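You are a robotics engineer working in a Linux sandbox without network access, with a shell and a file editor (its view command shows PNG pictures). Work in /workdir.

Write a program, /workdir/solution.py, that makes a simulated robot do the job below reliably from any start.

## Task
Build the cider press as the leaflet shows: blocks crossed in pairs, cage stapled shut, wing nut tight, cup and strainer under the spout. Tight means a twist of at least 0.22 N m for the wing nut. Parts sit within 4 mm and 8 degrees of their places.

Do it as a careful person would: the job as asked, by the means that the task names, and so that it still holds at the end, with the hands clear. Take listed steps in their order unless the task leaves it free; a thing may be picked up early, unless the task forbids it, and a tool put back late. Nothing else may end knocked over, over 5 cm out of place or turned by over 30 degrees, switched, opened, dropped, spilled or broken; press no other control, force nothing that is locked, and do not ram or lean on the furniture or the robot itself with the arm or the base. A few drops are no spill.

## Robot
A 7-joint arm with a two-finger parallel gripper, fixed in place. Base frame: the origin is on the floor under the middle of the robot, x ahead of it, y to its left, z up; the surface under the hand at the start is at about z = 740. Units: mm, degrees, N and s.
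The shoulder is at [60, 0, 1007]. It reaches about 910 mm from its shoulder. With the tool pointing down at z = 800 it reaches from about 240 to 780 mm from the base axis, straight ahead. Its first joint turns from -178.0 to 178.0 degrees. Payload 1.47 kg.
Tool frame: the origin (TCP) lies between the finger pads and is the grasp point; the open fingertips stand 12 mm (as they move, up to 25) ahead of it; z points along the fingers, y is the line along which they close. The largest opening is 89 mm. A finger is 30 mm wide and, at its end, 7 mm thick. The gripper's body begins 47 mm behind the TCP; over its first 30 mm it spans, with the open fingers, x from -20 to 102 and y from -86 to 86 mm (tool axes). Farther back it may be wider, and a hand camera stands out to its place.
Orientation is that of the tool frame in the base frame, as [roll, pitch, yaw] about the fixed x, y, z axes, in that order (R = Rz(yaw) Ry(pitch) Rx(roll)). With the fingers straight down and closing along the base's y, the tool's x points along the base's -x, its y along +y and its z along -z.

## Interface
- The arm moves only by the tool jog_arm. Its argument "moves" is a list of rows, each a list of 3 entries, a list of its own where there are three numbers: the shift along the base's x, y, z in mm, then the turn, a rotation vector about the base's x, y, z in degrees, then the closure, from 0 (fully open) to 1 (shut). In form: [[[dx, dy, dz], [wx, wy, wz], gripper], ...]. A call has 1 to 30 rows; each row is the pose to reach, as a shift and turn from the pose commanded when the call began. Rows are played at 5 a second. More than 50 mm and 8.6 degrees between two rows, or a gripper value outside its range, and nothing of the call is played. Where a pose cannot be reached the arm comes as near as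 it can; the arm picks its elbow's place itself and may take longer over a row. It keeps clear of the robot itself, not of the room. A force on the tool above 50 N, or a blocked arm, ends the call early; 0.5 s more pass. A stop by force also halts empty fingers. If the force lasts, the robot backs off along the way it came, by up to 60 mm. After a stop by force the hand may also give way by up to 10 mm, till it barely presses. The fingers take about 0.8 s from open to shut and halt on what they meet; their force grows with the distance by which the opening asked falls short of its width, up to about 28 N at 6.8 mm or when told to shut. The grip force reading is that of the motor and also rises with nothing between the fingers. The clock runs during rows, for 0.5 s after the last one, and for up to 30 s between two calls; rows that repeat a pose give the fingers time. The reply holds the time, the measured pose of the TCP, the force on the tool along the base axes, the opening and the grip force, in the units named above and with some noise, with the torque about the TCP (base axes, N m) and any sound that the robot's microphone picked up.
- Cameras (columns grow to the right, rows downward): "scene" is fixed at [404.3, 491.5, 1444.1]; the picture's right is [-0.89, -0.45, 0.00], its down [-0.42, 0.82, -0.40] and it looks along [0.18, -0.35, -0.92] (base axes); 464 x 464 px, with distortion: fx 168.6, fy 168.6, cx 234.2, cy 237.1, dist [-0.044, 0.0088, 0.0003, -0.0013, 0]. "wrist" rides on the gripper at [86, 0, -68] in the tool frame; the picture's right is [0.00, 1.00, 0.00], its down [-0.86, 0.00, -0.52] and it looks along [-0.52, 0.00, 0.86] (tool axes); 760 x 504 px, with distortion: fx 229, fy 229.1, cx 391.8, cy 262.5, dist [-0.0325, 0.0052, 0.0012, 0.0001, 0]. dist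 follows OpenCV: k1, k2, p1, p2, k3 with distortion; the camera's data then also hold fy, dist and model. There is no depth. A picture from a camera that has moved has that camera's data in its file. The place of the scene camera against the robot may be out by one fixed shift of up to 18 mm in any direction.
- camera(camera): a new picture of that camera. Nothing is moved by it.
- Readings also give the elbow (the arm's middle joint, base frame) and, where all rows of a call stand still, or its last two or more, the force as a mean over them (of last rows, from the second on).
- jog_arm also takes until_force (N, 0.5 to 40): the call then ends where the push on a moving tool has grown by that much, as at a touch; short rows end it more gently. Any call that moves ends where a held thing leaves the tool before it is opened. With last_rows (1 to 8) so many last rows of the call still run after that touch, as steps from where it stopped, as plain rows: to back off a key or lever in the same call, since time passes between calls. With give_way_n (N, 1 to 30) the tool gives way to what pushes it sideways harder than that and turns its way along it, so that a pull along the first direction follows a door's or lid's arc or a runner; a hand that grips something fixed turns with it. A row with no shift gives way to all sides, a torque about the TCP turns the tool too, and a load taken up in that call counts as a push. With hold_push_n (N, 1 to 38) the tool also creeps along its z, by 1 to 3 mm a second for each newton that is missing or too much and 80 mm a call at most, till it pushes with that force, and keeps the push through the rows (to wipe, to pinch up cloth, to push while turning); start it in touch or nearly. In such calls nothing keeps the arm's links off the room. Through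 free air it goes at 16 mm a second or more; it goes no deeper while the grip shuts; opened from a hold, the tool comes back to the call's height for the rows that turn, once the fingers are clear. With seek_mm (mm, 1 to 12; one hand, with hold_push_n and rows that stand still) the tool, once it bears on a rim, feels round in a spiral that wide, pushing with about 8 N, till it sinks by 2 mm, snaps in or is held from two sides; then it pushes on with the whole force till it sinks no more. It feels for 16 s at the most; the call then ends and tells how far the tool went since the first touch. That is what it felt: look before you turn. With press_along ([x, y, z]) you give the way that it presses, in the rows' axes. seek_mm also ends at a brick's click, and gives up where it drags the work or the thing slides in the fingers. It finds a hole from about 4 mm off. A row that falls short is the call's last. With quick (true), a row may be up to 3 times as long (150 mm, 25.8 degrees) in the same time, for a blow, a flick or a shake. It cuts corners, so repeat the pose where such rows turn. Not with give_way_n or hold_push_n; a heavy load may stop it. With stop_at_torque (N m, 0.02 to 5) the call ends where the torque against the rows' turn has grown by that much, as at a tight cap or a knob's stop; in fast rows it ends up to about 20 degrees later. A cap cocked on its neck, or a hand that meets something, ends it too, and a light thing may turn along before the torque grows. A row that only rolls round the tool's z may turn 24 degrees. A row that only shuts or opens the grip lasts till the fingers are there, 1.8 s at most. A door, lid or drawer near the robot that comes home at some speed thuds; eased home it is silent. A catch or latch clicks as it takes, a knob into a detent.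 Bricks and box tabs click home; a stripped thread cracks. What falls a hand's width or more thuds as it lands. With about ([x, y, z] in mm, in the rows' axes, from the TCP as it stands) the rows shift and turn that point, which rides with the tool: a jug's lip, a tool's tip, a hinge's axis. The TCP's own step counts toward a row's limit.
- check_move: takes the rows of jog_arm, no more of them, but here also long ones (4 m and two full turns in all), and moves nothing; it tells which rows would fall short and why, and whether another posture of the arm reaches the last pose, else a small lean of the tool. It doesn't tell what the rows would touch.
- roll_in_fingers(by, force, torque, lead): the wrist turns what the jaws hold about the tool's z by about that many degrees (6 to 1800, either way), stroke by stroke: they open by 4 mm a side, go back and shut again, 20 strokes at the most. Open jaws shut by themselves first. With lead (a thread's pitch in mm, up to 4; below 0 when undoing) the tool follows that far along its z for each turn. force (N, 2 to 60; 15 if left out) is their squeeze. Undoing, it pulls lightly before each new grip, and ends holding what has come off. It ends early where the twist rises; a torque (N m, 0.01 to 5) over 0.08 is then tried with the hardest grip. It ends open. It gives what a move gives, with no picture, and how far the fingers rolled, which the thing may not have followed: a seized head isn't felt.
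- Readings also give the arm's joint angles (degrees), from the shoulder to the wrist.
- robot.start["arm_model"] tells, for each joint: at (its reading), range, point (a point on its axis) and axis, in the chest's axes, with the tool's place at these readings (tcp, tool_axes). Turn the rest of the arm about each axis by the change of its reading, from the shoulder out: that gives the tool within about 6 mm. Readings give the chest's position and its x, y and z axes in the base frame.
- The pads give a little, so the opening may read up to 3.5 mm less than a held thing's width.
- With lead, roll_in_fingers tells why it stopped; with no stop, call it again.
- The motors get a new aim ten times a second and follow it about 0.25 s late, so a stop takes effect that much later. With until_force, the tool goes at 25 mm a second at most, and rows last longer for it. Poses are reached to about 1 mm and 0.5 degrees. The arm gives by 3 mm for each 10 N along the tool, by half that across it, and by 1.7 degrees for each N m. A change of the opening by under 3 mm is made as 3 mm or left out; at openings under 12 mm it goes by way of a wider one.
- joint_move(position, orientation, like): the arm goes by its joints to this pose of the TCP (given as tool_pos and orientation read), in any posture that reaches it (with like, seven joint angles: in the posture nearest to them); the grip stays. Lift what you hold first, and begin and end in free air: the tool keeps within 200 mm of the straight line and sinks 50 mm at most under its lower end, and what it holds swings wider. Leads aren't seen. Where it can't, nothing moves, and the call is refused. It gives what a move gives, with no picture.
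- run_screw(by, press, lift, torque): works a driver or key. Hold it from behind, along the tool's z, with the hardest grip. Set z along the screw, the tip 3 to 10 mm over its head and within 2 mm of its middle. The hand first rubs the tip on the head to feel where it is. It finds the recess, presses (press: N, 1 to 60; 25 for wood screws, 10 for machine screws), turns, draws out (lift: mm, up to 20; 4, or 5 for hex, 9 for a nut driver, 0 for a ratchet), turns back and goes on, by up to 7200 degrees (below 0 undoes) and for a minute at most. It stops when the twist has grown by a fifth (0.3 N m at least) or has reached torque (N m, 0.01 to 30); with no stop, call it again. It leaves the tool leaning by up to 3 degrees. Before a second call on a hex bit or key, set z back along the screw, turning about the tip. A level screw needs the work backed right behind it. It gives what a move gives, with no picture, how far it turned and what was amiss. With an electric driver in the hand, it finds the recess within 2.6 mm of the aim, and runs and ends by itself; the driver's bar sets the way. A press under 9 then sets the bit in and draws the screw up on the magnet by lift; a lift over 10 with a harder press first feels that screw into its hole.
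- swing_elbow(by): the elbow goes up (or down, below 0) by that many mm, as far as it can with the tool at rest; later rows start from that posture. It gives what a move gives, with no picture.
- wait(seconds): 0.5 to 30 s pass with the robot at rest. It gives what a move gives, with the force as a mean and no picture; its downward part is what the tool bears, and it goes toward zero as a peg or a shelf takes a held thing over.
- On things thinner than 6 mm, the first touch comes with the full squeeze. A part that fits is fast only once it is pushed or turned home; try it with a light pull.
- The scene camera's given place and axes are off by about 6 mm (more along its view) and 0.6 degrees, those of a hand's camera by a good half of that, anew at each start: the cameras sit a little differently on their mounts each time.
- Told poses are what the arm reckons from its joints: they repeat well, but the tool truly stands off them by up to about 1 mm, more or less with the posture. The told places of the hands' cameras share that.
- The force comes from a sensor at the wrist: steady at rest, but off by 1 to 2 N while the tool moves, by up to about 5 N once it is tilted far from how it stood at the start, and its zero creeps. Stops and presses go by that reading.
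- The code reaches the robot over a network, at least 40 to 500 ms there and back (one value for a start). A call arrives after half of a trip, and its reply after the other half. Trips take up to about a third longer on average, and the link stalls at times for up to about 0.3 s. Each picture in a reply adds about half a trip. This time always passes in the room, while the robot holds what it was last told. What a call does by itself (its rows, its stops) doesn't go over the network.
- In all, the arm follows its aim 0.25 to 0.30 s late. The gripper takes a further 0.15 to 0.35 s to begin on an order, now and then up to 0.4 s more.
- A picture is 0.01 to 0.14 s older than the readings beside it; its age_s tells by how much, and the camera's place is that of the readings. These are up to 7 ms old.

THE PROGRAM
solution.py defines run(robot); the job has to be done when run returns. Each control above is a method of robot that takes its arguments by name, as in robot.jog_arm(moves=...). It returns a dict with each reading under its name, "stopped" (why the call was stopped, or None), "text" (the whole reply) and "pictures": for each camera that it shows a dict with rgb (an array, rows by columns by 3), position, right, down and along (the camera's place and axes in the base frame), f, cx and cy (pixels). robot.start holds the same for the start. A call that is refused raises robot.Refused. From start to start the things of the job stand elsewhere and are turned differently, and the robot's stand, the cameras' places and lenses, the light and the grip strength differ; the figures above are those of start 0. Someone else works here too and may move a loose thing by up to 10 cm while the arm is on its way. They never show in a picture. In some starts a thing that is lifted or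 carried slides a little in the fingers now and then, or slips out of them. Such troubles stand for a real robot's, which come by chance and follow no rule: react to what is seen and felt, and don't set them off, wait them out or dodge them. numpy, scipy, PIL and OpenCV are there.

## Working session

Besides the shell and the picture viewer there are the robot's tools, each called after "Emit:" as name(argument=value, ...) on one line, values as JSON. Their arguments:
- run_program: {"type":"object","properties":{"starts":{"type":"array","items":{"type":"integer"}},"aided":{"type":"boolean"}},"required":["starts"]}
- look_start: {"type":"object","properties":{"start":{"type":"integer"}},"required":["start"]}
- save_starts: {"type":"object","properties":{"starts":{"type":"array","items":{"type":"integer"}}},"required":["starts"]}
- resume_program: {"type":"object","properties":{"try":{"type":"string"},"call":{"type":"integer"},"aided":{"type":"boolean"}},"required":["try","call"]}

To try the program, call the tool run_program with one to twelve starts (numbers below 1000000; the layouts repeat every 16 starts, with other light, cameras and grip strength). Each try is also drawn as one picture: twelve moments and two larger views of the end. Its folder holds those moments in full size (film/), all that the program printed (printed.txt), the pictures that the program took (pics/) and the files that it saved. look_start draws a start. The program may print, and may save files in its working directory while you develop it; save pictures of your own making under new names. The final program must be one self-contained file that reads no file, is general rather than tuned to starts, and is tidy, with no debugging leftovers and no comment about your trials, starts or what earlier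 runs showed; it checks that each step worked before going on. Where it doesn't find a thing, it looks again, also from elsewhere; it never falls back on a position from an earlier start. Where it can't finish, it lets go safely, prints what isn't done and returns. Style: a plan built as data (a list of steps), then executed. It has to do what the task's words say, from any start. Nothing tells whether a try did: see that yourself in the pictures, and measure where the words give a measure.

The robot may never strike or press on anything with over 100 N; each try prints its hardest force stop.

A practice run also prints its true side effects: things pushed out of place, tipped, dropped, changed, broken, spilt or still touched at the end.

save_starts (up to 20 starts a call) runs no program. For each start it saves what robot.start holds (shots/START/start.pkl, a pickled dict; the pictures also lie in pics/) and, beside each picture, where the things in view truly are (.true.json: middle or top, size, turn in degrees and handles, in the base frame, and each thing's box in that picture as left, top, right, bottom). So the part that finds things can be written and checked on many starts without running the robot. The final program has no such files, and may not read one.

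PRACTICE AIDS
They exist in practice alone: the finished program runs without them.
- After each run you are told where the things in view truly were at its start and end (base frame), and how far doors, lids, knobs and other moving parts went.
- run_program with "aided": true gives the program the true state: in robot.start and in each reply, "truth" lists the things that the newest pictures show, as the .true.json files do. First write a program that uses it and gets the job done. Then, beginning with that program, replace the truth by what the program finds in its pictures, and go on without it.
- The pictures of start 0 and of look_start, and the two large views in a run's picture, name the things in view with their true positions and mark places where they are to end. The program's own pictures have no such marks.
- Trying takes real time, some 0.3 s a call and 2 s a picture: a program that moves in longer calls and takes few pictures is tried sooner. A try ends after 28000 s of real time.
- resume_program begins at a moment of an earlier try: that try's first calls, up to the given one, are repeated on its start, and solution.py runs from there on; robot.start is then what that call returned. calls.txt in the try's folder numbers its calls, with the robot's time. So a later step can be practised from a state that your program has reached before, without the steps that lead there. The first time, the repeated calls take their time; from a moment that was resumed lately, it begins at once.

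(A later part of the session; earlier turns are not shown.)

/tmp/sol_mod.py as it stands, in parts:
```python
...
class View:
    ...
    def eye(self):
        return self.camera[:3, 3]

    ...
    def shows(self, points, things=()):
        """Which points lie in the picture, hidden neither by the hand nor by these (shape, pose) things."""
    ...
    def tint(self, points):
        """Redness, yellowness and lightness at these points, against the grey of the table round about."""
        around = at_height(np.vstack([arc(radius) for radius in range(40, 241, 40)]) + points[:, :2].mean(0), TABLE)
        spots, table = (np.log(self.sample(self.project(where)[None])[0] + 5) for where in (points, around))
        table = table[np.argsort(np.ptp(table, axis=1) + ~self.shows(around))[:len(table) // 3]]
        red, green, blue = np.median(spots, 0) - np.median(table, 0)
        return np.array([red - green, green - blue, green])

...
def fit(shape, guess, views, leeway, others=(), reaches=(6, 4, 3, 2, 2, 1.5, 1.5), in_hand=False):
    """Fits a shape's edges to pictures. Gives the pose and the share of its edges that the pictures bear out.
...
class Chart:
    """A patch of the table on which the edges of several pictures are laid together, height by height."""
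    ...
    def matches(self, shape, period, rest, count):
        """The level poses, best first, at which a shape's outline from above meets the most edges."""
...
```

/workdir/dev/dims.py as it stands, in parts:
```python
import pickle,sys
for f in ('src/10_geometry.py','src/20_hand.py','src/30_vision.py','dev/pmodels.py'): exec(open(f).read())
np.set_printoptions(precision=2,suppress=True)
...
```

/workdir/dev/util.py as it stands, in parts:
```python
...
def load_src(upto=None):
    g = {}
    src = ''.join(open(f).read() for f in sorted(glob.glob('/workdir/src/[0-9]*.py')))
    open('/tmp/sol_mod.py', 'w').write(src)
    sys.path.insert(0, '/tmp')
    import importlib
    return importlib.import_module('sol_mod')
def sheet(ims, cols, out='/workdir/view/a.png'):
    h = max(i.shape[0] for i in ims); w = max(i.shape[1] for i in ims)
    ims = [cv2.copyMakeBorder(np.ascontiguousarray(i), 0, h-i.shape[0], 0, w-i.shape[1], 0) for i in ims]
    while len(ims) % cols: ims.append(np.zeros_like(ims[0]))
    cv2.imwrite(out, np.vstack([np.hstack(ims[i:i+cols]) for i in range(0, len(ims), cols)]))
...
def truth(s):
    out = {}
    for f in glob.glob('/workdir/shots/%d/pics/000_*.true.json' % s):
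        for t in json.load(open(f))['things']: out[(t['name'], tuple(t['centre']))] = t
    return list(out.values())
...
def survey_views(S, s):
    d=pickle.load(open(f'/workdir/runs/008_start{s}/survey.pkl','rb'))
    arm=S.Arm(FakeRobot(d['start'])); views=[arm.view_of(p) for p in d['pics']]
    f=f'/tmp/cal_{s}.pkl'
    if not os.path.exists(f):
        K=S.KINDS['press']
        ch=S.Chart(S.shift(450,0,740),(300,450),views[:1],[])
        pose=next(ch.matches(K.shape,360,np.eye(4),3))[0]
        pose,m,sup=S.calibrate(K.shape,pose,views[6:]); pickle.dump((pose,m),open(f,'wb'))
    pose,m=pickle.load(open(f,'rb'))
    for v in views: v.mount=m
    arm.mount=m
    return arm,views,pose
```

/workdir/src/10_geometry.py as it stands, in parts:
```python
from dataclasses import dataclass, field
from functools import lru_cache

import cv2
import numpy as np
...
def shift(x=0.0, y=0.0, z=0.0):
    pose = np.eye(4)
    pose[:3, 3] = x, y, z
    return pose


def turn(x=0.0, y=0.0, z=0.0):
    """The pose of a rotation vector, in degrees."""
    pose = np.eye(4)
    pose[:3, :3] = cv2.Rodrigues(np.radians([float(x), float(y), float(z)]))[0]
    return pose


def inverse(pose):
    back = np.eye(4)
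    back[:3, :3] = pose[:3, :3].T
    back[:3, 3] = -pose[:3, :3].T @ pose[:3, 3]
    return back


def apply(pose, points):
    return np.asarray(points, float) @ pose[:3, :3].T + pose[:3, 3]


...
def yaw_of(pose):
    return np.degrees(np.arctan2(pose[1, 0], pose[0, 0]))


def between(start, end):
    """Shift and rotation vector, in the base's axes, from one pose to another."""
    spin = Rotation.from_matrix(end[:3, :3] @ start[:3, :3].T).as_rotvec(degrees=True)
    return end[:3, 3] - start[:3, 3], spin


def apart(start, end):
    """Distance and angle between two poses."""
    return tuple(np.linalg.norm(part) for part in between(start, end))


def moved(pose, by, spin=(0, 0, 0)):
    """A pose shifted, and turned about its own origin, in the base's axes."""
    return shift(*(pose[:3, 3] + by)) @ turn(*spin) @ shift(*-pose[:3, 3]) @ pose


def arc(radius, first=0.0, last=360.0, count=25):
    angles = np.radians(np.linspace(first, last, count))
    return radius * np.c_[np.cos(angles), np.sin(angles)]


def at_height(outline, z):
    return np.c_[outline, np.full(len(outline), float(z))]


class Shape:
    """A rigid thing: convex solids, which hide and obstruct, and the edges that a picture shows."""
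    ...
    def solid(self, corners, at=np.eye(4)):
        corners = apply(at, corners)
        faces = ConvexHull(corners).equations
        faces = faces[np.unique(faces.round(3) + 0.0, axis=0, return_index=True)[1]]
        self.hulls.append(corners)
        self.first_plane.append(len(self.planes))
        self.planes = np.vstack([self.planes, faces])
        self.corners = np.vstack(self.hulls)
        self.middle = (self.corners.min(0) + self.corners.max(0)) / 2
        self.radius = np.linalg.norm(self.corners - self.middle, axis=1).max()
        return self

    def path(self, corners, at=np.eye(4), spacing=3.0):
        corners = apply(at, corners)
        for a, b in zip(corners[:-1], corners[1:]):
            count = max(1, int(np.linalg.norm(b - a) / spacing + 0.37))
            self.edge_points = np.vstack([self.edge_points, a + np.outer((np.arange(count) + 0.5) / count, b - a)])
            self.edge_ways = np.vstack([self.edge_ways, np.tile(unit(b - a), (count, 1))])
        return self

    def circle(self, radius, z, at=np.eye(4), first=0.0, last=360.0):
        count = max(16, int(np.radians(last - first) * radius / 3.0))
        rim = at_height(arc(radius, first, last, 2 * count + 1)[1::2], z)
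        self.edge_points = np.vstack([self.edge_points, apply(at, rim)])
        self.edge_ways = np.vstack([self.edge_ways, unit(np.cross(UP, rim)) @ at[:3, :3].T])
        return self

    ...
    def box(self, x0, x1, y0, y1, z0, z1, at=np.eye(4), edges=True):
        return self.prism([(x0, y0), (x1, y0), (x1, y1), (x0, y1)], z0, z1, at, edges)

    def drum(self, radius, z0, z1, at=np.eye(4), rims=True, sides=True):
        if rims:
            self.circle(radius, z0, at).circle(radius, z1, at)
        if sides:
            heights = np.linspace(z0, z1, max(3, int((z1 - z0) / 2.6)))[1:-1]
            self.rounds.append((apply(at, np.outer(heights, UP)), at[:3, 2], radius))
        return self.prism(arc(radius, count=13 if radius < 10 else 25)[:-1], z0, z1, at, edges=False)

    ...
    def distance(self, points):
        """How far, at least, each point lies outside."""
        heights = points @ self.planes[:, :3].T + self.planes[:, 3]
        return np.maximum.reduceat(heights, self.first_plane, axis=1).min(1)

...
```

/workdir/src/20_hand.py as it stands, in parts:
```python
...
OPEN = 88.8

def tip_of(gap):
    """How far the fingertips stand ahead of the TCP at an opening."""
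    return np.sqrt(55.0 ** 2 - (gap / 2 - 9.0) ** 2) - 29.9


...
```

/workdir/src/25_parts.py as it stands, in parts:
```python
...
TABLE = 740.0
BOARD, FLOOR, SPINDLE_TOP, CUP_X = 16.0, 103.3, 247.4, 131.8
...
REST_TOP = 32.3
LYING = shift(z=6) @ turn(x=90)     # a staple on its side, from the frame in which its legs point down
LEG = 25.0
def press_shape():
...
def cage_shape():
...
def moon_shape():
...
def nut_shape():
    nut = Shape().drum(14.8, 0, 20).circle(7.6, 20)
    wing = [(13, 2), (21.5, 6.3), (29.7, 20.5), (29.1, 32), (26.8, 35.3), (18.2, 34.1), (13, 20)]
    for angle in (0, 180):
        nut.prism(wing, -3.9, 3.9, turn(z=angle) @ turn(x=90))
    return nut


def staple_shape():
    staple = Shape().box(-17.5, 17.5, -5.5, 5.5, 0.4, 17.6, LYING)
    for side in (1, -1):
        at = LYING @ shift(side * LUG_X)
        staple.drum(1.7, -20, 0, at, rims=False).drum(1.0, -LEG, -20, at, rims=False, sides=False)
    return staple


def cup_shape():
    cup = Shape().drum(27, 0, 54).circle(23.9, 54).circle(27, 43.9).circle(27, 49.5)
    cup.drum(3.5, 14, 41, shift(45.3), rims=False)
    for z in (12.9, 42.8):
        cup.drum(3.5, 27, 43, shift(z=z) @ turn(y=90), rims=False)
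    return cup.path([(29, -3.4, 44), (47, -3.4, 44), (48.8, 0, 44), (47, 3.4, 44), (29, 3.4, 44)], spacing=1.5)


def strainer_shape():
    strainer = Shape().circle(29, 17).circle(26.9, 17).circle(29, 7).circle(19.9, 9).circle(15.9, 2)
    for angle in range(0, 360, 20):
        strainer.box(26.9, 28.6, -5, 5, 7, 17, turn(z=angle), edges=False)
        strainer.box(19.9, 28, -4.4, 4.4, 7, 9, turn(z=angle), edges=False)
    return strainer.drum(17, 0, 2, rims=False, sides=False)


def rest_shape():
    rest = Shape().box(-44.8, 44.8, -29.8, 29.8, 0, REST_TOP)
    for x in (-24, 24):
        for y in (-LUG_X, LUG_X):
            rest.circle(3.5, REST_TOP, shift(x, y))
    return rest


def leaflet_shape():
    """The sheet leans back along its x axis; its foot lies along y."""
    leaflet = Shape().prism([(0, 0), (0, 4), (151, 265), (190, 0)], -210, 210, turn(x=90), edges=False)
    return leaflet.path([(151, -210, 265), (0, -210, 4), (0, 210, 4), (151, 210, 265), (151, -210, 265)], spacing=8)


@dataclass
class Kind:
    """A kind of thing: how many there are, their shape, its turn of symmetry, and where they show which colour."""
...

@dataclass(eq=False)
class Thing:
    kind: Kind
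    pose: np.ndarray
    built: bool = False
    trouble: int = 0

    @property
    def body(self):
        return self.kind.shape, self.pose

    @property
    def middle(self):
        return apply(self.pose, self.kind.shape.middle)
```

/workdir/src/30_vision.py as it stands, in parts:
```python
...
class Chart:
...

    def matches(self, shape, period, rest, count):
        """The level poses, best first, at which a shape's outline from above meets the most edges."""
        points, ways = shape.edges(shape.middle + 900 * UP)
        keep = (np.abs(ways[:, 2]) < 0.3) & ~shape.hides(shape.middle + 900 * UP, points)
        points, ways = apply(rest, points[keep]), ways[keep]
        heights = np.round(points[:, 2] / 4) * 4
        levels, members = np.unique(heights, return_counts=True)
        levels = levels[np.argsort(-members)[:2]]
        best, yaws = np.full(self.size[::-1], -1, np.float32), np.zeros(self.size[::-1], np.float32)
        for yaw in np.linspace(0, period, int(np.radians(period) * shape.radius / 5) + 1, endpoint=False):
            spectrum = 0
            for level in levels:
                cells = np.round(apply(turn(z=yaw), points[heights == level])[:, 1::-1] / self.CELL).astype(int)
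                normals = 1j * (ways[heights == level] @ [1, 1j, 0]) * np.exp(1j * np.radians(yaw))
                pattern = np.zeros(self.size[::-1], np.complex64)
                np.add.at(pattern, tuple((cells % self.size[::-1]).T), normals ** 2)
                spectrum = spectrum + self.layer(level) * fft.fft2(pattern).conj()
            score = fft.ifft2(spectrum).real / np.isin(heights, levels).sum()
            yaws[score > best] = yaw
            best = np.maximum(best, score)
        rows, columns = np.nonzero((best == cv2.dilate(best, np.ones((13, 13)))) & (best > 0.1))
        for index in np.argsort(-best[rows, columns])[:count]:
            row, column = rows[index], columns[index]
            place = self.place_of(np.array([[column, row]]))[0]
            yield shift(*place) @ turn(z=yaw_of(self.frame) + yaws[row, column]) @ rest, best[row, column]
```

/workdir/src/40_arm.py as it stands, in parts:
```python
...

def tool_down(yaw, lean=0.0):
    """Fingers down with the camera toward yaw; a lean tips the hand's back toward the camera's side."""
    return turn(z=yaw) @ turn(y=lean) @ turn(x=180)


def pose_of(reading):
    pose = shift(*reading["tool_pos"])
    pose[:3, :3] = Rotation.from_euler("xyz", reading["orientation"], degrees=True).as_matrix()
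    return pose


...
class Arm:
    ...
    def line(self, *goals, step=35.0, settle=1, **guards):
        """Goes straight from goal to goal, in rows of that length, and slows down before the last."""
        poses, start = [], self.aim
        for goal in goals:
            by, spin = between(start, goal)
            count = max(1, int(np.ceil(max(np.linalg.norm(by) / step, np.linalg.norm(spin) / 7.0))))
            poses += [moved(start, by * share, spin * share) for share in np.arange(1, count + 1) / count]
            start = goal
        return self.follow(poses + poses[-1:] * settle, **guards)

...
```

```bash
cd /workdir && python3 - <<'EOF'
s=open('src/10_geometry.py').read()
s=s.replace('''        self.middle = (self.corners.min(0) + self.corners.max(0)) / 2
''','''        self.middle, self.half = (self.corners.min(0) + self.corners.max(0)) / 2, np.ptp(self.corners, axis=0) / 2
''')
s=s.replace('''def arc(radius''','''def spun(pose, angle, about=None):
    """A pose turned about the vertical through a point, or through its origin."""
    about = pose[:3, 3] if about is None else about
    return shift(*about) @ turn(z=angle) @ shift(*-about) @ pose


def steps_to(start, end, length, angle):
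    """Poses along the straight way, the end included, no more than that length and angle apart."""
    by, spin = between(start, end)
    count = max(1, int(np.ceil(max(np.linalg.norm(by) / length, np.linalg.norm(spin) / angle))))
    return [moved(start, by * share, spin * share) for share in np.arange(1, count + 1) / count]


def arc(radius''')
s+='''

def clearance(points, bodies, far=20.0):
    """How near points come to these (shape, pose) bodies; far, if they keep farther off than that."""
    least = far
    for shape, pose in bodies:
        local = apply(inverse(pose), points)
        local = local[(np.abs(local - shape.middle) < shape.half + least).all(1)]
        if len(local):
            least = min(least, shape.distance(local).min())
    return least
'''
open('src/10_geometry.py','w').write(s)

s=open('src/40_arm.py').read()
a=s.index('def tool_down'); b=s.index('def pose_of')
td=s[a:b]; s=s[:a]+s[b:]
s=s.replace('''            by, spin = between(start, goal)
            count = max(1, int(np.ceil(max(np.linalg.norm(by) / step, np.linalg.norm(spin) / 7.0))))
            poses += [moved(start, by * share, spin * share) for share in np.arange(1, count + 1) / count]
''','''            poses += steps_to(start, goal, step, 7.0)
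''')
open('src/40_arm.py','w').write(s)
s=open('src/20_hand.py').read()
s=s.replace('def tip_of',td+'def tip_of',1)
s+='''

@dataclass(eq=False)
class Grip:
    """A way to hold a thing: the tool's pose in the thing's frame, and the point between the pads.

    With a skew the jaws come on turned by that much, and line the thing up as they shut.
    """
    pose: np.ndarray
    point: np.ndarray
    width: float
    cost: float
    skew: float = 0.0

    @property
    def opening(self):
        return min(OPEN, self.width + 22 + 0.9 * abs(self.skew))

    @property
    def release(self):
        return self.width + 9


def pinches(level, height, width, yaws, leans, offsets=(0,), skews=(0,), cost=0.0):
    """Grips on a thing of some width that rises by a height from the level down to which the pads may reach."""
    pad = np.array([(x, 0, tip_of(width) - z) for x in np.linspace(-15, 15, 31) for z in range(38)])
    grips = []
    for yaw, lean, offset, skew in product(yaws, leans, offsets, skews):
        across, _, up = apply(tool_down(0, lean), pad).T
        at = level @ turn(z=yaw) @ shift(offset)
        pose = at @ shift(-across[up < up.min() + height].mean(), 0, -up.min()) @ tool_down(0, lean)
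        grips.append(Grip(pose, at[:3, 3], width, cost + (lean / 30) ** 2 + (offset / 30) ** 2 + abs(skew) / 8, skew))
    return grips
'''
open('src/20_hand.py','w').write(s)
s=open('src/10_geometry.py').read()
s=s.replace("from functools import lru_cache\n","from functools import lru_cache\nfrom itertools import product\n")
open('src/10_geometry.py','w').write(s)

s=open('src/25_parts.py').read()
a=s.index('@dataclass\nclass Kind')
s=s[:a]+'''@dataclass(eq=False)
class Kind:
    """A kind of thing: how many there are, their shape, its turn of symmetry, where it shows which colour, its grips."""
    name: str
    count: int
    shape: Shape
    period: float
    colour: str
    spots: np.ndarray
    grips: list = ()
    stand: float = 0.0


def spots_along(x0, x1, y, z):
    return at_height(np.c_[np.linspace(x0, x1, 9), np.full(9, y)], z)


LEANS, FAR_LEANS, SKEWS = (0, 12, -12, 24, -24, 35, -36, -48), (-36, -48, -56), (25, -25, 42, -42)
PRESS = Kind("press", 1, press_shape(), 360, "red", at_height(arc(50), FLOOR))
LEAFLET = Kind("leaflet", 1, leaflet_shape(), 360, "pale",
               np.array([(x, y, 6 + x * 1.73) for x in range(10, 150, 26) for y in range(-180, 181, 72)]))
CAGE = Kind("cage half", 2, cage_shape(), 360, "wood", at_height(arc(74.5, -77.4, 77.4, 8), 94),
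            pinches(shift(74.8, 0, 70), 24, 11.4, (90, -90), LEANS))
DISC = Kind("drain disc", 1, Shape().drum(67.8, 0, 10).drum(13.8, 10, 24).circle(7.9, 24), 0, "wood",
            at_height(arc(50), 10), pinches(shift(z=12), 12, 27.6, (0,), (0, 20, -20, 37, 41, -40)))
MOON = Kind("half-moon board", 2, moon_shape(), 360, "wood", at_height(arc(55, -80, 80, 12), 12),
            pinches(shift(33.8, 0, 14), 12, 19.2, (90, -90), LEANS, (0, 14, -14, 24, -24))
            + pinches(shift(33.8, 0, 14), 12, 19.2, (90, -90), FAR_LEANS, skews=SKEWS))
REST = Kind("staple rest", 1, rest_shape(), 180, "wood", spots_along(-35, 35, 0, REST_TOP))
PLATE = Kind("pressure plate", 1, Shape().drum(43.8, 0, 6).drum(15.7, 6, 18).circle(8, 18), 0, "red",
             at_height(arc(32), 6), pinches(shift(z=8), 10, 31.4, (0,), LEANS))
CUP = Kind("cup", 1, cup_shape(), 360, "pale", at_height(arc(25.5), 54),
           pinches(shift(z=32), 22, 54, (0, 180), LEANS)
           + pinches(shift(z=32), 22, 54, (25, -25, 155, -155), LEANS, cost=1))
BLOCK = Kind("block", 6, Shape().box(-49.7, 49.7, -10.85, 10.85, 0, 20), 180, "wood", spots_along(-42, 42, 0, 20),
             pinches(shift(z=3), 17, 21.7, (0,), LEANS, (0, 22, -22, 30, -30))
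             + pinches(shift(z=3), 17, 21.7, (0,), FAR_LEANS, skews=SKEWS))
STRAINER = Kind("strainer", 1, strainer_shape(), 0, "grey", at_height(arc(23), 9),
                pinches(shift(z=4), 13, 58, (0,), LEANS))
WASHER = Kind("washer", 1, Shape().drum(17.6, 0, 5).circle(8.4, 5), 0, "brass", at_height(arc(13), 5),
              pinches(shift(z=-3), 8, 35.2, (0,), LEANS), stand=8.2)
NUT = Kind("wing nut", 1, nut_shape(), 180, "dark",
           np.vstack([at_height(arc(11, count=9), 20), [(22, 0, 34), (-22, 0, 34)]]),
           pinches(shift(z=3), 17, 29.6, (0,), LEANS))
STAPLE = Kind("staple", 2, staple_shape(), 360, "brass", spots_along(-13, 13, -9, 12),
              pinches(shift(0, -9, 2), 9.5, 35, (90, -90), (0, 20, -20, 35, -45, -50, -55))
              + pinches(LYING @ shift(z=3), 15, 35, (90, -90), (0, 12, -12), (0, 6, -6)))
KINDS = [PRESS, LEAFLET, CAGE, DISC, MOON, REST, PLATE, CUP, BLOCK, STRAINER, WASHER, NUT, STAPLE]
TINTS = {   # the least and the most redness, yellowness and lightness, against the table's grey
    "red": ((0.55, -0.3, -2.0), (2.5, 0.5, 0.3)),
    "wood": ((0.08, 0.17, -0.9), (0.5, 0.68, 0.7)),
    "brass": ((0.0, 0.55, -0.9), (0.55, 2.5, 1.0)),
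    "dark": ((-0.18, -0.18, -3.0), (0.2, 0.2, -0.3)),
    "pale": ((-0.15, -0.15, 0.03), (0.22, 0.22, 2.0)),
    "grey": ((-0.15, -0.15, -0.5), (0.15, 0.15, 1.2)),
}


@dataclass(eq=False)
class Thing:
    kind: Kind
    pose: np.ndarray
    sure: bool = True       # the last look at its place showed it there
    built: bool = False
    setbacks: int = 0

    @property
    def body(self):
        return self.kind.shape, self.pose

    @property
    def middle(self):
        return apply(self.pose, self.kind.shape.middle)
'''
open('src/25_parts.py','w').write(s)
EOF
cat > src/35_scene.py <<'EOF'


class Scene:
    """What is known of the things on the table."""

    def __init__(self):
        self.things = []

    def of(self, kind):
        return [thing for thing in self.things if thing.kind is kind]

    def bodies(self, but=None):
        return [thing.body for thing in self.things if thing is not but]

    def screens(self, but=None):
        """The bodies that are tall enough to hide others."""
        return [thing.body for thing in self.things if thing is not but and thing.sure
                and (thing.built or thing.kind.shape.half[2] > 25)]

    def best_views(self, kind, pose, views, but=None):
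        """The three nearest views that show most of a thing."""
        spots, screens = apply(pose, kind.spots), self.screens(but)
        views = sorted(views, key=lambda view: np.linalg.norm(view.eye - pose[:3, 3]))
        return [view for view in views if view.shows(spots, screens).mean() > 0.6][:3]

    def taken(self, kind, pose):
        """Whether a known thing stands where this one would."""
        spots = apply(pose, kind.spots)
        spots = np.vstack([spots, at_height(spots[:, :2], TABLE + 4)])
        return clearance(spots, [thing.body for thing in self.things if thing.sure]) < 0.5

    def search(self, views, frame, half_sizes, kinds=KINDS):
        """Looks in a patch of the table for the things whose places aren't known."""
        for kind in kinds:
            wanted = kind.count - sum(thing.sure for thing in self.of(kind))
            if wanted <= 0:
                continue
            chart, found = Chart(frame, half_sizes, views, self.screens()), []
            for guess, score in chart.matches(kind.shape, kind.period, shift(z=kind.stand), 400):
                if len(found) >= wanted + 4 or score < 0.3:
                    break
                near = [] if self.taken(kind, guess) else self.best_views(kind, guess, views)
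                if not near:
                    continue
                tint, (least, most) = np.median([view.tint(apply(guess, kind.spots)) for view in near], 0), TINTS[kind.colour]
                if (tint > least).all() and (tint < most).all():
                    pose, support = fit(kind.shape, guess, near, np.array([5, 5, 0.5, 0.1, 0.1, 5]), self.screens(),
                                        reaches=(4, 3, 2, 2, 1.5))
                    found.append((support + score / 2, pose))
            for merit, pose in sorted(found, key=lambda find: -find[0]):
                if wanted and merit > 0.8 and not self.taken(kind, pose):
                    self.enter(kind, pose)
                    wanted -= 1

    def enter(self, kind, pose):
        """Notes a thing that was found: the nearest that had gone missing, or a new one."""
        missing = [thing for thing in self.of(kind) if not thing.sure]
        if missing:
            thing = min(missing, key=lambda thing: apart(thing.pose, pose)[0])
            thing.pose, thing.sure = pose, True
        else:
            self.things.append(Thing(kind, pose))

    def update(self, view, centre):
        """Checks the loose things round a place against a new picture, and finds those that have been moved."""
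        for thing in self.things:
            loose = thing.sure and not thing.built and np.linalg.norm(thing.middle - centre) < 300
            if loose and self.best_views(thing.kind, thing.pose, [view], thing):
                pose, support = fit(thing.kind.shape, thing.pose, [view], np.array([3, 3, 0.3, 0.1, 0.1, 3]),
                                    self.screens(thing), reaches=(3, 2, 1.5))
                thing.pose, thing.sure = (pose, True) if support > 0.55 else (thing.pose, False)
        self.search([view], shift(*centre[:2], TABLE), (300, 300), [kind for kind in KINDS[2:]])
EOF
cat > dev/t_scene.py <<'EOF'
import sys; sys.path.insert(0,'/workdir/dev')
from util import *
S=load_src(); np.set_printoptions(precision=1,suppress=True,linewidth=160)
OFF={'cage half':(42,0),'half-moon board':(33.3,0),'cup':(11.2,0),'staple':(0,3.5)}
NAME={'press block':'block','cage staple':'staple','red pressure plate':'pressure plate','thrust washer':'washer','juice cup':'cup'}
for s in map(int,sys.argv[1:]):
    arm,views,pose=survey_views(S,s); t=time.time()
    sc=S.Scene(); sc.things.append(S.Thing(S.PRESS,pose,built=True))
    sc.search(views[1:9],pose,(850,450))
    errs=[]
    for tr in truth(s):
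        n=NAME.get(tr['name'],tr['name']); c=[S.apply(th.pose,(*OFF.get(n,(0,0)),0))[:2]-tr['centre'][:2] for th in sc.things if th.kind.name==n]
        errs.append((round(float(min([np.linalg.norm(e) for e in c],default=999)),1),n))
    print(s,'%.0fs'%(time.time()-t),'missing',[k.name for k in S.KINDS if len(sc.of(k))<k.count],sorted(errs)[-3:],[(t.pose[:2,3],round(S.yaw_of(t.pose))) for t in sc.of(S.LEAFLET)])
    pickle.dump([(t.kind.name,t.pose) for t in sc.things],open(f'/tmp/scene_{s}.pkl','wb'))
EOF
cat > dev/par.sh <<'EOF'
#!/bin/bash
export OMP_NUM_THREADS=1 OPENBLAS_NUM_THREADS=1
(python3 $1 0 1 2 3 4 5 > /tmp/o1.txt 2>&1 & sleep 1; python3 $1 7 9 10 12 13 14 > /tmp/o2.txt 2>&1; wait); cat /tmp/o1.txt /tmp/o2.txt
EOF
chmod +x dev/par.sh; dev/par.sh dev/t_scene.py
```

```text
0 26s missing [] [(1.6, 'cage half'), (2.2, 'cup'), (23.8, 'staple')] [(array([ 676.6, -255.8]), 0)]
1 23s missing ['leaflet'] [(1.4, 'staple'), (1.6, 'washer'), (1.7, 'pressure plate')] []
2 19s missing ['cage half'] [(1.7, 'half-moon board'), (1.9, 'staple'), (450.7, 'cage half')] [(array([928.5, 148.7]), 180)]
3 26s missing [] [(1.3, 'staple'), (1.5, 'pressure plate'), (1.5, 'washer')] [(array([ 620.9, -396.7]), 1)]
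4 24s missing ['leaflet'] [(1.6, 'block'), (1.8, 'block'), (1.8, 'cup')] []
5 25s missing ['block'] [(2.6, 'block'), (3.0, 'block'), (251.5, 'block')] [(array([929.2, -46.5]), 180)]
7 27s missing [] [(1.4, 'block'), (1.5, 'block'), (1.8, 'staple')] [(array([ 635.4, -285.4]), 0)]
9 22s missing [] [(3.4, 'half-moon board'), (3.5, 'block'), (3.8, 'block')] [(array([ 768.1, -339.8]), -1)]
10 21s missing [] [(1.5, 'staple'), (1.8, 'staple'), (1.8, 'washer')] [(array([ 633.7, -280.1]), 6)]
12 25s missing ['leaflet'] [(2.0, 'pressure plate'), (2.3, 'staple'), (2.5, 'washer')] []
13 22s missing [] [(3.3, 'block'), (3.3, 'half-moon board'), (3.3, 'half-moon board')] [(array([ 640.8, -328.1]), -8)]
14 25s missing [] [(1.2, 'pressure plate'), (1.3, 'washer'), (1.5, 'cage half')] [(array([ 667.8, -415.8]), -1)]
```

```bash
cd /workdir && python3 - <<'EOF'
import sys; sys.path.insert(0,'/workdir/dev')
from util import *
S=load_src()
ims=[]
for s in (1,2,4,5,12,9):
    arm,views,pose=survey_views(S,s)
    ims+= [cv2.resize(views[i].rgb[:420,:,::-1],None,fx=.6,fy=.6,interpolation=cv2.INTER_AREA) for i in (1,2,3)]
sheet(ims,3)
EOF
```

```text
(no output)
```

View /workdir/view/a.png

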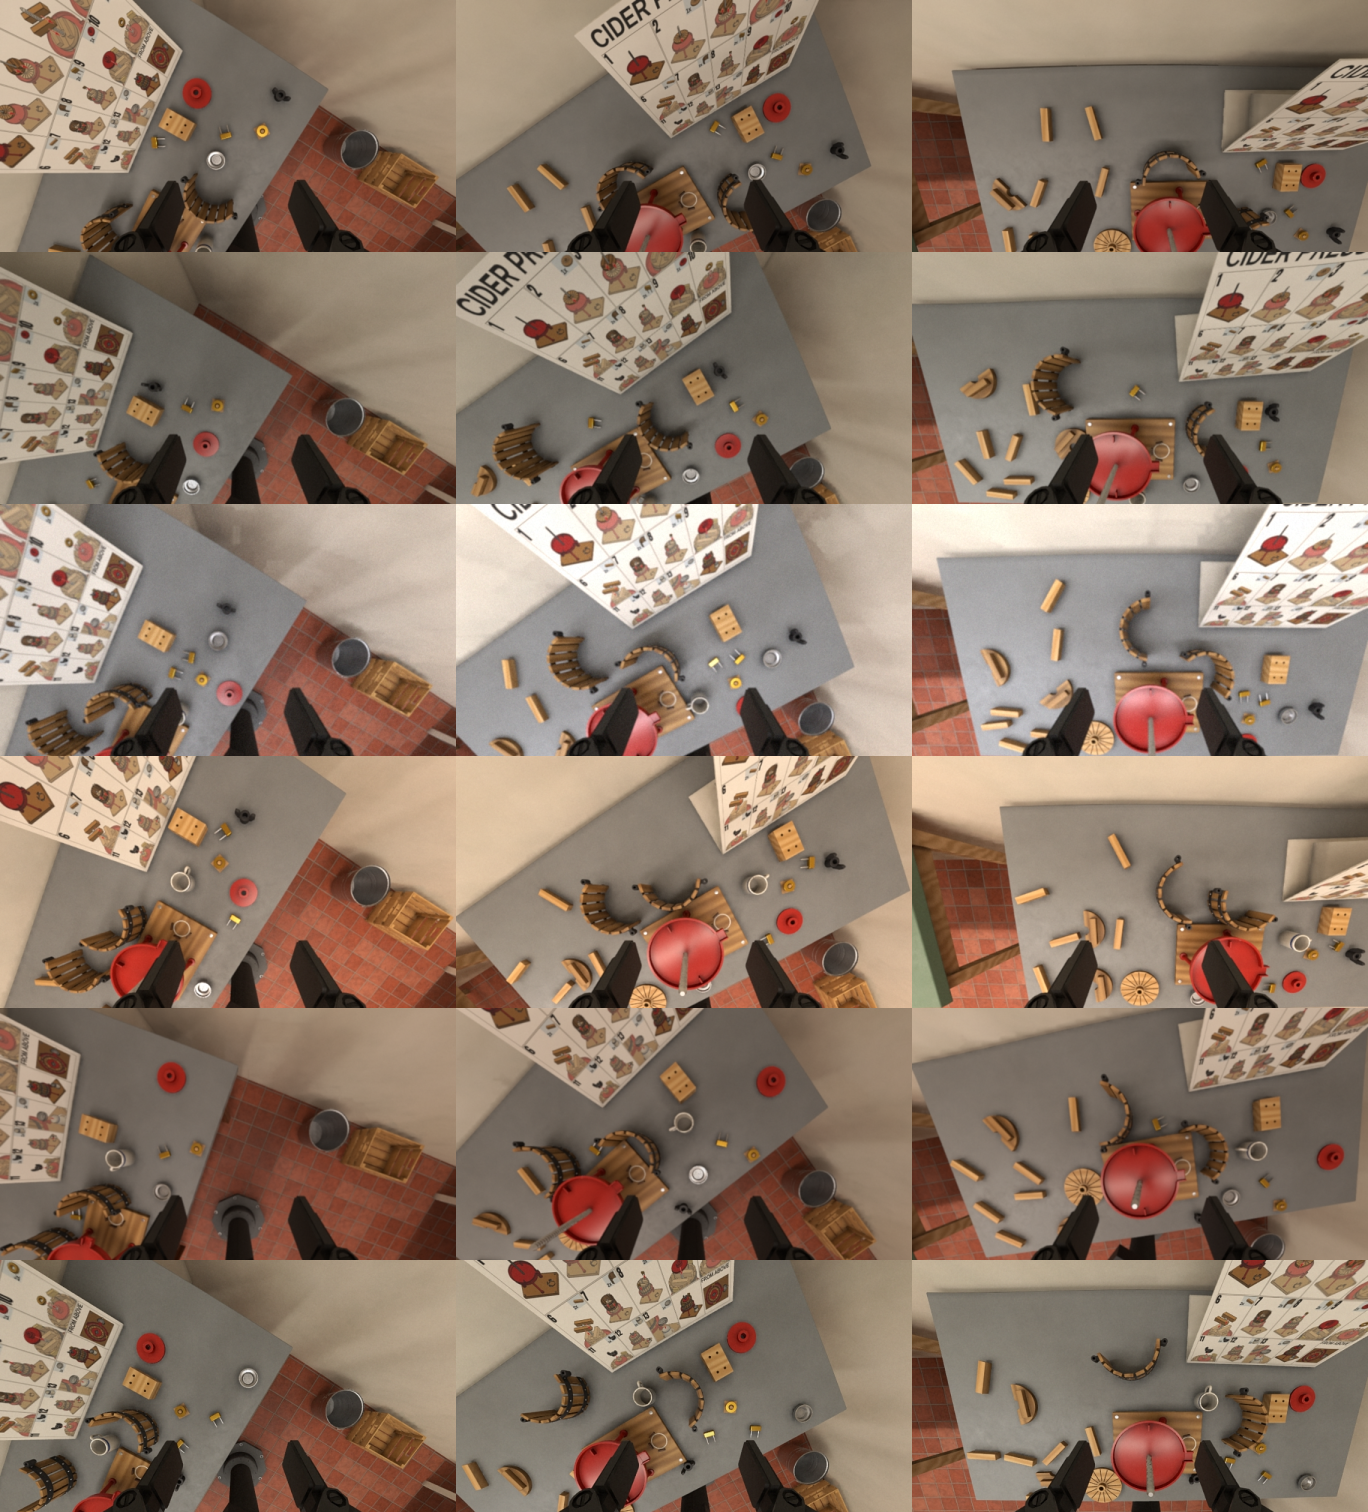

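```bash
cd /workdir && python3 - <<'EOF'
s=open('src/25_parts.py').read()
s=s.replace("LYING = shift(z=6) @ turn(x=90)     #","LYING = shift(0, 9, 6) @ turn(x=90)     #")
s=s.replace("spots_along(-13, 13, -9, 12)","spots_along(-13, 13, 0, 12)").replace("pinches(shift(0, -9, 2), 9.5","pinches(shift(z=2), 9.5")
open('src/25_parts.py','w').write(s)
s=open('src/35_scene.py').read()
a=s.index('    def search'); b=s.index('    def enter')
s=s[:a]+'''    def try_guess(self, kind, guess, views):
        """The pose at which the views show such a thing near a guess, and how well; 0 where the colour is wrong."""
        views = [] if self.taken(kind, guess) else self.best_views(kind, guess, views)
        if views:
            tint = np.median([view.tint(apply(guess, kind.spots)) for view in views], 0)
            if (tint > TINTS[kind.colour][0]).all() and (tint < TINTS[kind.colour][1]).all():
                return fit(kind.shape, guess, views, np.array([5, 5, 0.5, 0.1, 0.1, 5]), self.screens(),
                           reaches=(4, 3, 2, 2, 1.5))
        return guess, 0.0

    def search(self, views, frame, half_sizes, kinds=KINDS):
        """Looks in a patch of the table for the things whose places aren't known."""
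        for kind in kinds:
            wanted = kind.count - sum(thing.sure for thing in self.of(kind))
            if wanted <= 0:
                continue
            chart, found = Chart(frame, half_sizes, views, self.screens()), []
            for guess, score in chart.matches(kind.shape, kind.period, shift(z=kind.stand)):
                tries = [self.try_guess(kind, spun(guess, angle), views) for angle in (0, 180) if angle < kind.period or not angle]
                pose, support = max(tries, key=lambda tried: tried[1])
                if support + score / 2 > 0.8:
                    found.append((support + score / 2, pose))
                if len(found) >= wanted + 8:
                    break
            for _, pose in sorted(found, key=lambda find: -find[0]):
                if wanted and not self.taken(kind, pose):
                    self.enter(kind, pose)
                    wanted -= 1

'''+s[b:]
open('src/35_scene.py','w').write(s)
s=open('src/30_vision.py').read()
s=s.replace("def matches(self, shape, period, rest, count):","def matches(self, shape, period, rest):")
s=s.replace("(best > 0.1))","(best > 0.33))").replace("np.argsort(-best[rows, columns])[:count]","np.argsort(-best[rows, columns])[:150]")
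open('src/30_vision.py','w').write(s)
EOF
sed -i "s/'staple':(0,3.5)/'staple':(0,12.5)/" dev/t_scene.py; sed -i 's/np.eye(4),3))\[0\]/np.eye(4)))[0]/' dev/util.py; dev/par.sh dev/t_scene.py
```

```text
0 42s missing [] [(1.6, 'cage half'), (1.8, 'staple'), (2.2, 'cup')] [(array([ 676.6, -255.8]), 0)]
1 40s missing [] [(1.4, 'staple'), (1.6, 'washer'), (1.7, 'pressure plate')] [(array([ 615.7, -466.1]), 1)]
2 28s missing [] [(1.7, 'half-moon board'), (1.9, 'staple'), (2.7, 'cage half')] [(array([ 704.6, -303.4]), 5)]
3 22s missing [] [(1.3, 'staple'), (1.5, 'pressure plate'), (1.5, 'washer')] [(array([ 620.9, -396.7]), 1)]
4 22s missing [] [(1.6, 'block'), (1.8, 'block'), (1.8, 'cup')] [(array([ 713.8, -374.1]), 0)]
5 21s missing ['block'] [(2.6, 'block'), (3.0, 'block'), (251.5, 'block')] [(array([929.2, -46.5]), 180)]
7 41s missing [] [(1.4, 'block'), (1.5, 'block'), (1.8, 'staple')] [(array([ 635.4, -285.4]), 0)]
9 40s missing [] [(3.4, 'half-moon board'), (3.5, 'block'), (3.8, 'block')] [(array([ 768.1, -339.8]), -1)]
10 28s missing [] [(1.5, 'staple'), (1.8, 'staple'), (1.8, 'washer')] [(array([ 633.7, -280.1]), 6)]
12 22s missing ['leaflet'] [(2.0, 'pressure plate'), (2.3, 'staple'), (2.5, 'washer')] []
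13 21s missing [] [(3.3, 'block'), (3.3, 'half-moon board'), (3.3, 'half-moon board')] [(array([ 640.8, -328.1]), -8)]
14 24s missing [] [(1.2, 'pressure plate'), (1.3, 'washer'), (1.5, 'cage half')] [(array([ 667.8, -415.8]), -1)]
```

```bash
cd /workdir && python3 - <<'EOF'
s=open('src/25_parts.py').read()
s=s.replace('''    return leaflet.path([(151, -210, 265), (0, -210, 4), (0, 210, 4), (151, 210, 265), (151, -210, 265)], spacing=8)
''','''    for y in (-210, -120, -40, 40, 120, 210):
        leaflet.path([(0, y, 4.5), (136, y, 240)], spacing=8)
    return leaflet.path([(0, -210, 4), (0, 210, 4)], spacing=8)
''')
open('src/25_parts.py','w').write(s)
EOF
dev/par.sh dev/t_scene.py
```

```text
0 27s missing [] [(1.6, 'cage half'), (1.8, 'staple'), (2.2, 'cup')] [(array([ 676.7, -256.4]), 0)]
1 33s missing [] [(1.4, 'staple'), (1.6, 'washer'), (1.7, 'pressure plate')] [(array([ 615.2, -456.5]), 1)]
2 23s missing ['cage half'] [(1.7, 'half-moon board'), (1.9, 'staple'), (450.7, 'cage half')] [(array([928.8, 268.8]), 180)]
3 31s missing [] [(1.3, 'staple'), (1.5, 'pressure plate'), (1.5, 'washer')] [(array([ 620.9, -397.8]), 1)]
4 25s missing [] [(1.6, 'block'), (1.8, 'block'), (1.8, 'cup')] [(array([ 713.7, -375.2]), 0)]
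5 25s missing ['block'] [(2.6, 'block'), (3.0, 'block'), (251.5, 'block')] [(array([ 928.5, -145.1]), 180)]
7 28s missing [] [(1.4, 'block'), (1.5, 'block'), (1.8, 'staple')] [(array([ 635.4, -286. ]), 0)]
9 34s missing [] [(3.4, 'half-moon board'), (3.5, 'block'), (3.8, 'block')] [(array([ 767.9, -340.9]), -1)]
10 27s missing [] [(1.5, 'staple'), (1.8, 'staple'), (1.8, 'washer')] [(array([ 633.8, -280.8]), 6)]
12 25s missing ['leaflet'] [(2.0, 'pressure plate'), (2.3, 'staple'), (2.5, 'washer')] []
13 25s missing [] [(3.3, 'block'), (3.3, 'half-moon board'), (3.3, 'half-moon board')] [(array([ 641.1, -328.1]), -8)]
14 26s missing [] [(1.2, 'pressure plate'), (1.3, 'washer'), (1.5, 'cage half')] [(array([ 667.7, -416.4]), -1)]
```

```bash
cd /workdir && python3 - <<'EOF'
s=open('src/35_scene.py').read()
s=s.replace("spots, screens = apply(pose, kind.spots), self.screens(but)","spots, screens = apply(pose, kind.spots), [(kind.shape, pose)] + self.screens(but)")
open('src/35_scene.py','w').write(s)
EOF
cat > /tmp/t.py <<'EOF'
import sys; sys.path.insert(0,'/workdir/dev')
from util import *
S=load_src(); np.set_printoptions(precision=2,suppress=True,linewidth=160)
for s in (2,5,12):
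    arm,views,pose=survey_views(S,s)
    sc=S.Scene(); sc.things.append(S.Thing(S.PRESS,pose,built=True)); k=S.LEAFLET
    ch=S.Chart(pose,(850,450),views[1:9],sc.screens())
    n=0
    for g,score in ch.matches(k.shape,360,np.eye(4)):
        n+=1
        for a in (0,180):
            gg=S.spun(g,a); vs=sc.best_views(k,gg,views[1:9])
            p,sup=sc.try_guess(k,gg,views[1:9])
            if sup>0 or (vs and 150<S.apply(S.inverse(pose),g[:3,3])[1]<340 and score>0.6): print(s,n,gg[:2,3],round(S.yaw_of(gg)),score,len(vs),np.median([v.tint(S.apply(gg,k.spots)) for v in vs],0),sup)
    print(n)
EOF
python3 /tmp/t.py | head -70
```

```text
2 1 [ 705.69 -305.48] -175 0.9359192481407752 2 [ 0.    0.01 -0.01] 0.0
2 1 [ 705.69 -305.48] 5 0.9359192481407752 3 [0.03 0.03 0.43] 0.785431
2 27 [ 452.02 -645.73] -90 0.7987065682044396 1 [0.09 0.09 0.04] 0.28821677
2 33 [ 693.56 -171.5 ] 5 0.6549365703876202 2 [0.1  0.08 0.2 ] 0.28029364
2 33 [ 693.56 -171.5 ] -175 0.6549365703876202 3 [ 0.02  0.01 -0.02] 0.0
2 82 [ 909.62 -235.29] -175 0.3530382009652945 1 [0.19 0.17 0.05] 0.26405612
2 86 [ 121.94 -566.05] -92 0.3506354552048903 1 [0.12 0.04 0.03] 0.21458414
2 88 [ 791.72 -337.4 ] -174 0.34924991314227766 2 [0.09 0.08 0.17] 0.24554847
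2 98 [ 165.94 -566.  ] -91 0.34475121131310094 1 [0.14 0.08 0.07] 0.18626377
2 99 [ 793.73 -353.4 ] -174 0.34410916841947115 2 [0.07 0.05 0.18] 0.28486323
2 101 [ 795.75 -369.4 ] -174 0.3425872509296124 2 [0.06 0.09 0.16] 0.3113338
2 102 [ 797.77 -393.4 ] -174 0.34249203021709734 2 [0.09 0.09 0.18] 0.31635672
2 104 [197.46 -65.97] -169 0.3396748762864333 3 [0.19 0.12 0.07] 0.17979498
2 109 [ 905.58 -193.29] -175 0.33466617877666766 1 [0.17 0.04 0.03] 0.22740172
2 111 [201.44 -51.97] -169 0.3335119394155649 3 [0.2  0.09 0.06] 0.1223606
2 115 [ 801.8  -425.39] -175 0.3322133651146522 1 [0.08 0.08 0.19] 0.32912403
115
5 1 [ 652.33 -660.49] -177 0.9272485146155725 1 [ 0.01  0.02 -0.02] 0.0
5 20 [718.68 445.37] -90 0.7911761357234075 2 [ 0.   -0.    0.03] 0.0
5 20 [718.68 445.37] 90 0.7911761357234075 2 [ 0.1   0.09 -0.04] 0.0
5 56 [ -15.21 -443.07] -92 0.43394140096811146 1 [0.   0.08 0.07] 0.29883495
5 59 [ 144.51 -575.41] -179 0.43097371321458083 2 [0.09 0.09 0.04] 0.16655405
5 60 [ 144.56 -551.41] -179 0.43036827674278844 2 [0.1  0.07 0.05] 0.20981406
5 70 [ 694.73 -468.58] -113 0.4134042446429913 2 [0.15 0.09 0.14] 0.24997833
5 73 [ 674.79 -442.54] -88 0.4051133669339694 2 [0.09 0.06 0.23] 0.22073188
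5 81 [ 698.79 -440.59] -87 0.4007166348970853 2 [0.03 0.05 0.23] 0.24446157
5 82 [ 814.79 -440.84] 88 0.39854801618135893 2 [0.04 0.05 0.2 ] 0.1184288
5 82 [ 814.79 -440.84] -92 0.39854801618135893 1 [0.03 0.05 0.35] 0.22378753
5 89 [ 672.76 -458.54] -113 0.3945172383235051 2 [0.07 0.05 0.11] 0.28853822
5 90 [ 144.63 -517.41] -179 0.3913413928105281 2 [0.07 0.05 0.15] 0.16343936
5 91 [ 590.85 -412.36] -98 0.3861422905555138 2 [0.03 0.02 0.04] 0.14971782
5 93 [ 610.85 -412.4 ] -98 0.3853889245253343 2 [0.08 0.03 0.08] 0.14985296
5 97 [  90.51 -575.29] 179 0.3789040125333346 1 [0.01 0.   0.06] 0.0404977
5 106 [  80.3  -673.27] -90 0.3607048254746657 1 [0.11 0.07 0.13] 0.26913795
5 110 [ 199.48 -119.53] -170 0.3563703023470365 3 [0.05 0.05 0.05] 0.15105294
5 112 [  48.3  -673.21] -90 0.3553459827716534 1 [0.12 0.09 0.13] 0.29782805
5 116 [ 764.8  -438.73] 93 0.3516951340895433 2 [0.02 0.03 0.13] 0.12948634
5 116 [ 764.8  -438.73] -87 0.3516951340895433 1 [0.03 0.05 0.37] 0.22329454
5 121 [ 782.65 -506.77] 66 0.3480523916391226 1 [0.03 0.05 0.38] 0.118412316
139
12 1 [916.41 201.6 ] -134 0.9459808056171124 1 [ 0.  0. -0.] 0.0
12 41 [673.17 263.86] -46 0.4364680510300856 2 [0.   0.01 0.06] 0.18502972
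12 51 [736.82 324.66] -46 0.4036403069129357 2 [0.09 0.06 0.06] 0.20981985
12 60 [ 712.68 -443.25] -46 0.3761232082660382 1 [-0.01  0.01  0.06] 0.22753526
12 67 [ 660.34 -498.4 ] -44 0.3606562614440918 1 [-0.   -0.01  0.06] 0.24068008
12 69 [ 854.1  -381.05] 47 0.3522223692673903 1 [0.06 0.07 0.34] 0.12204989
12 70 [858.46 449.09] 137 0.34464054841261643 1 [0.04 0.07 0.41] 0.15263721
12 82 [305.55 784.34] 168 0.3322287706228403 2 [0.09 0.08 0.05] 0.14030279
82
```

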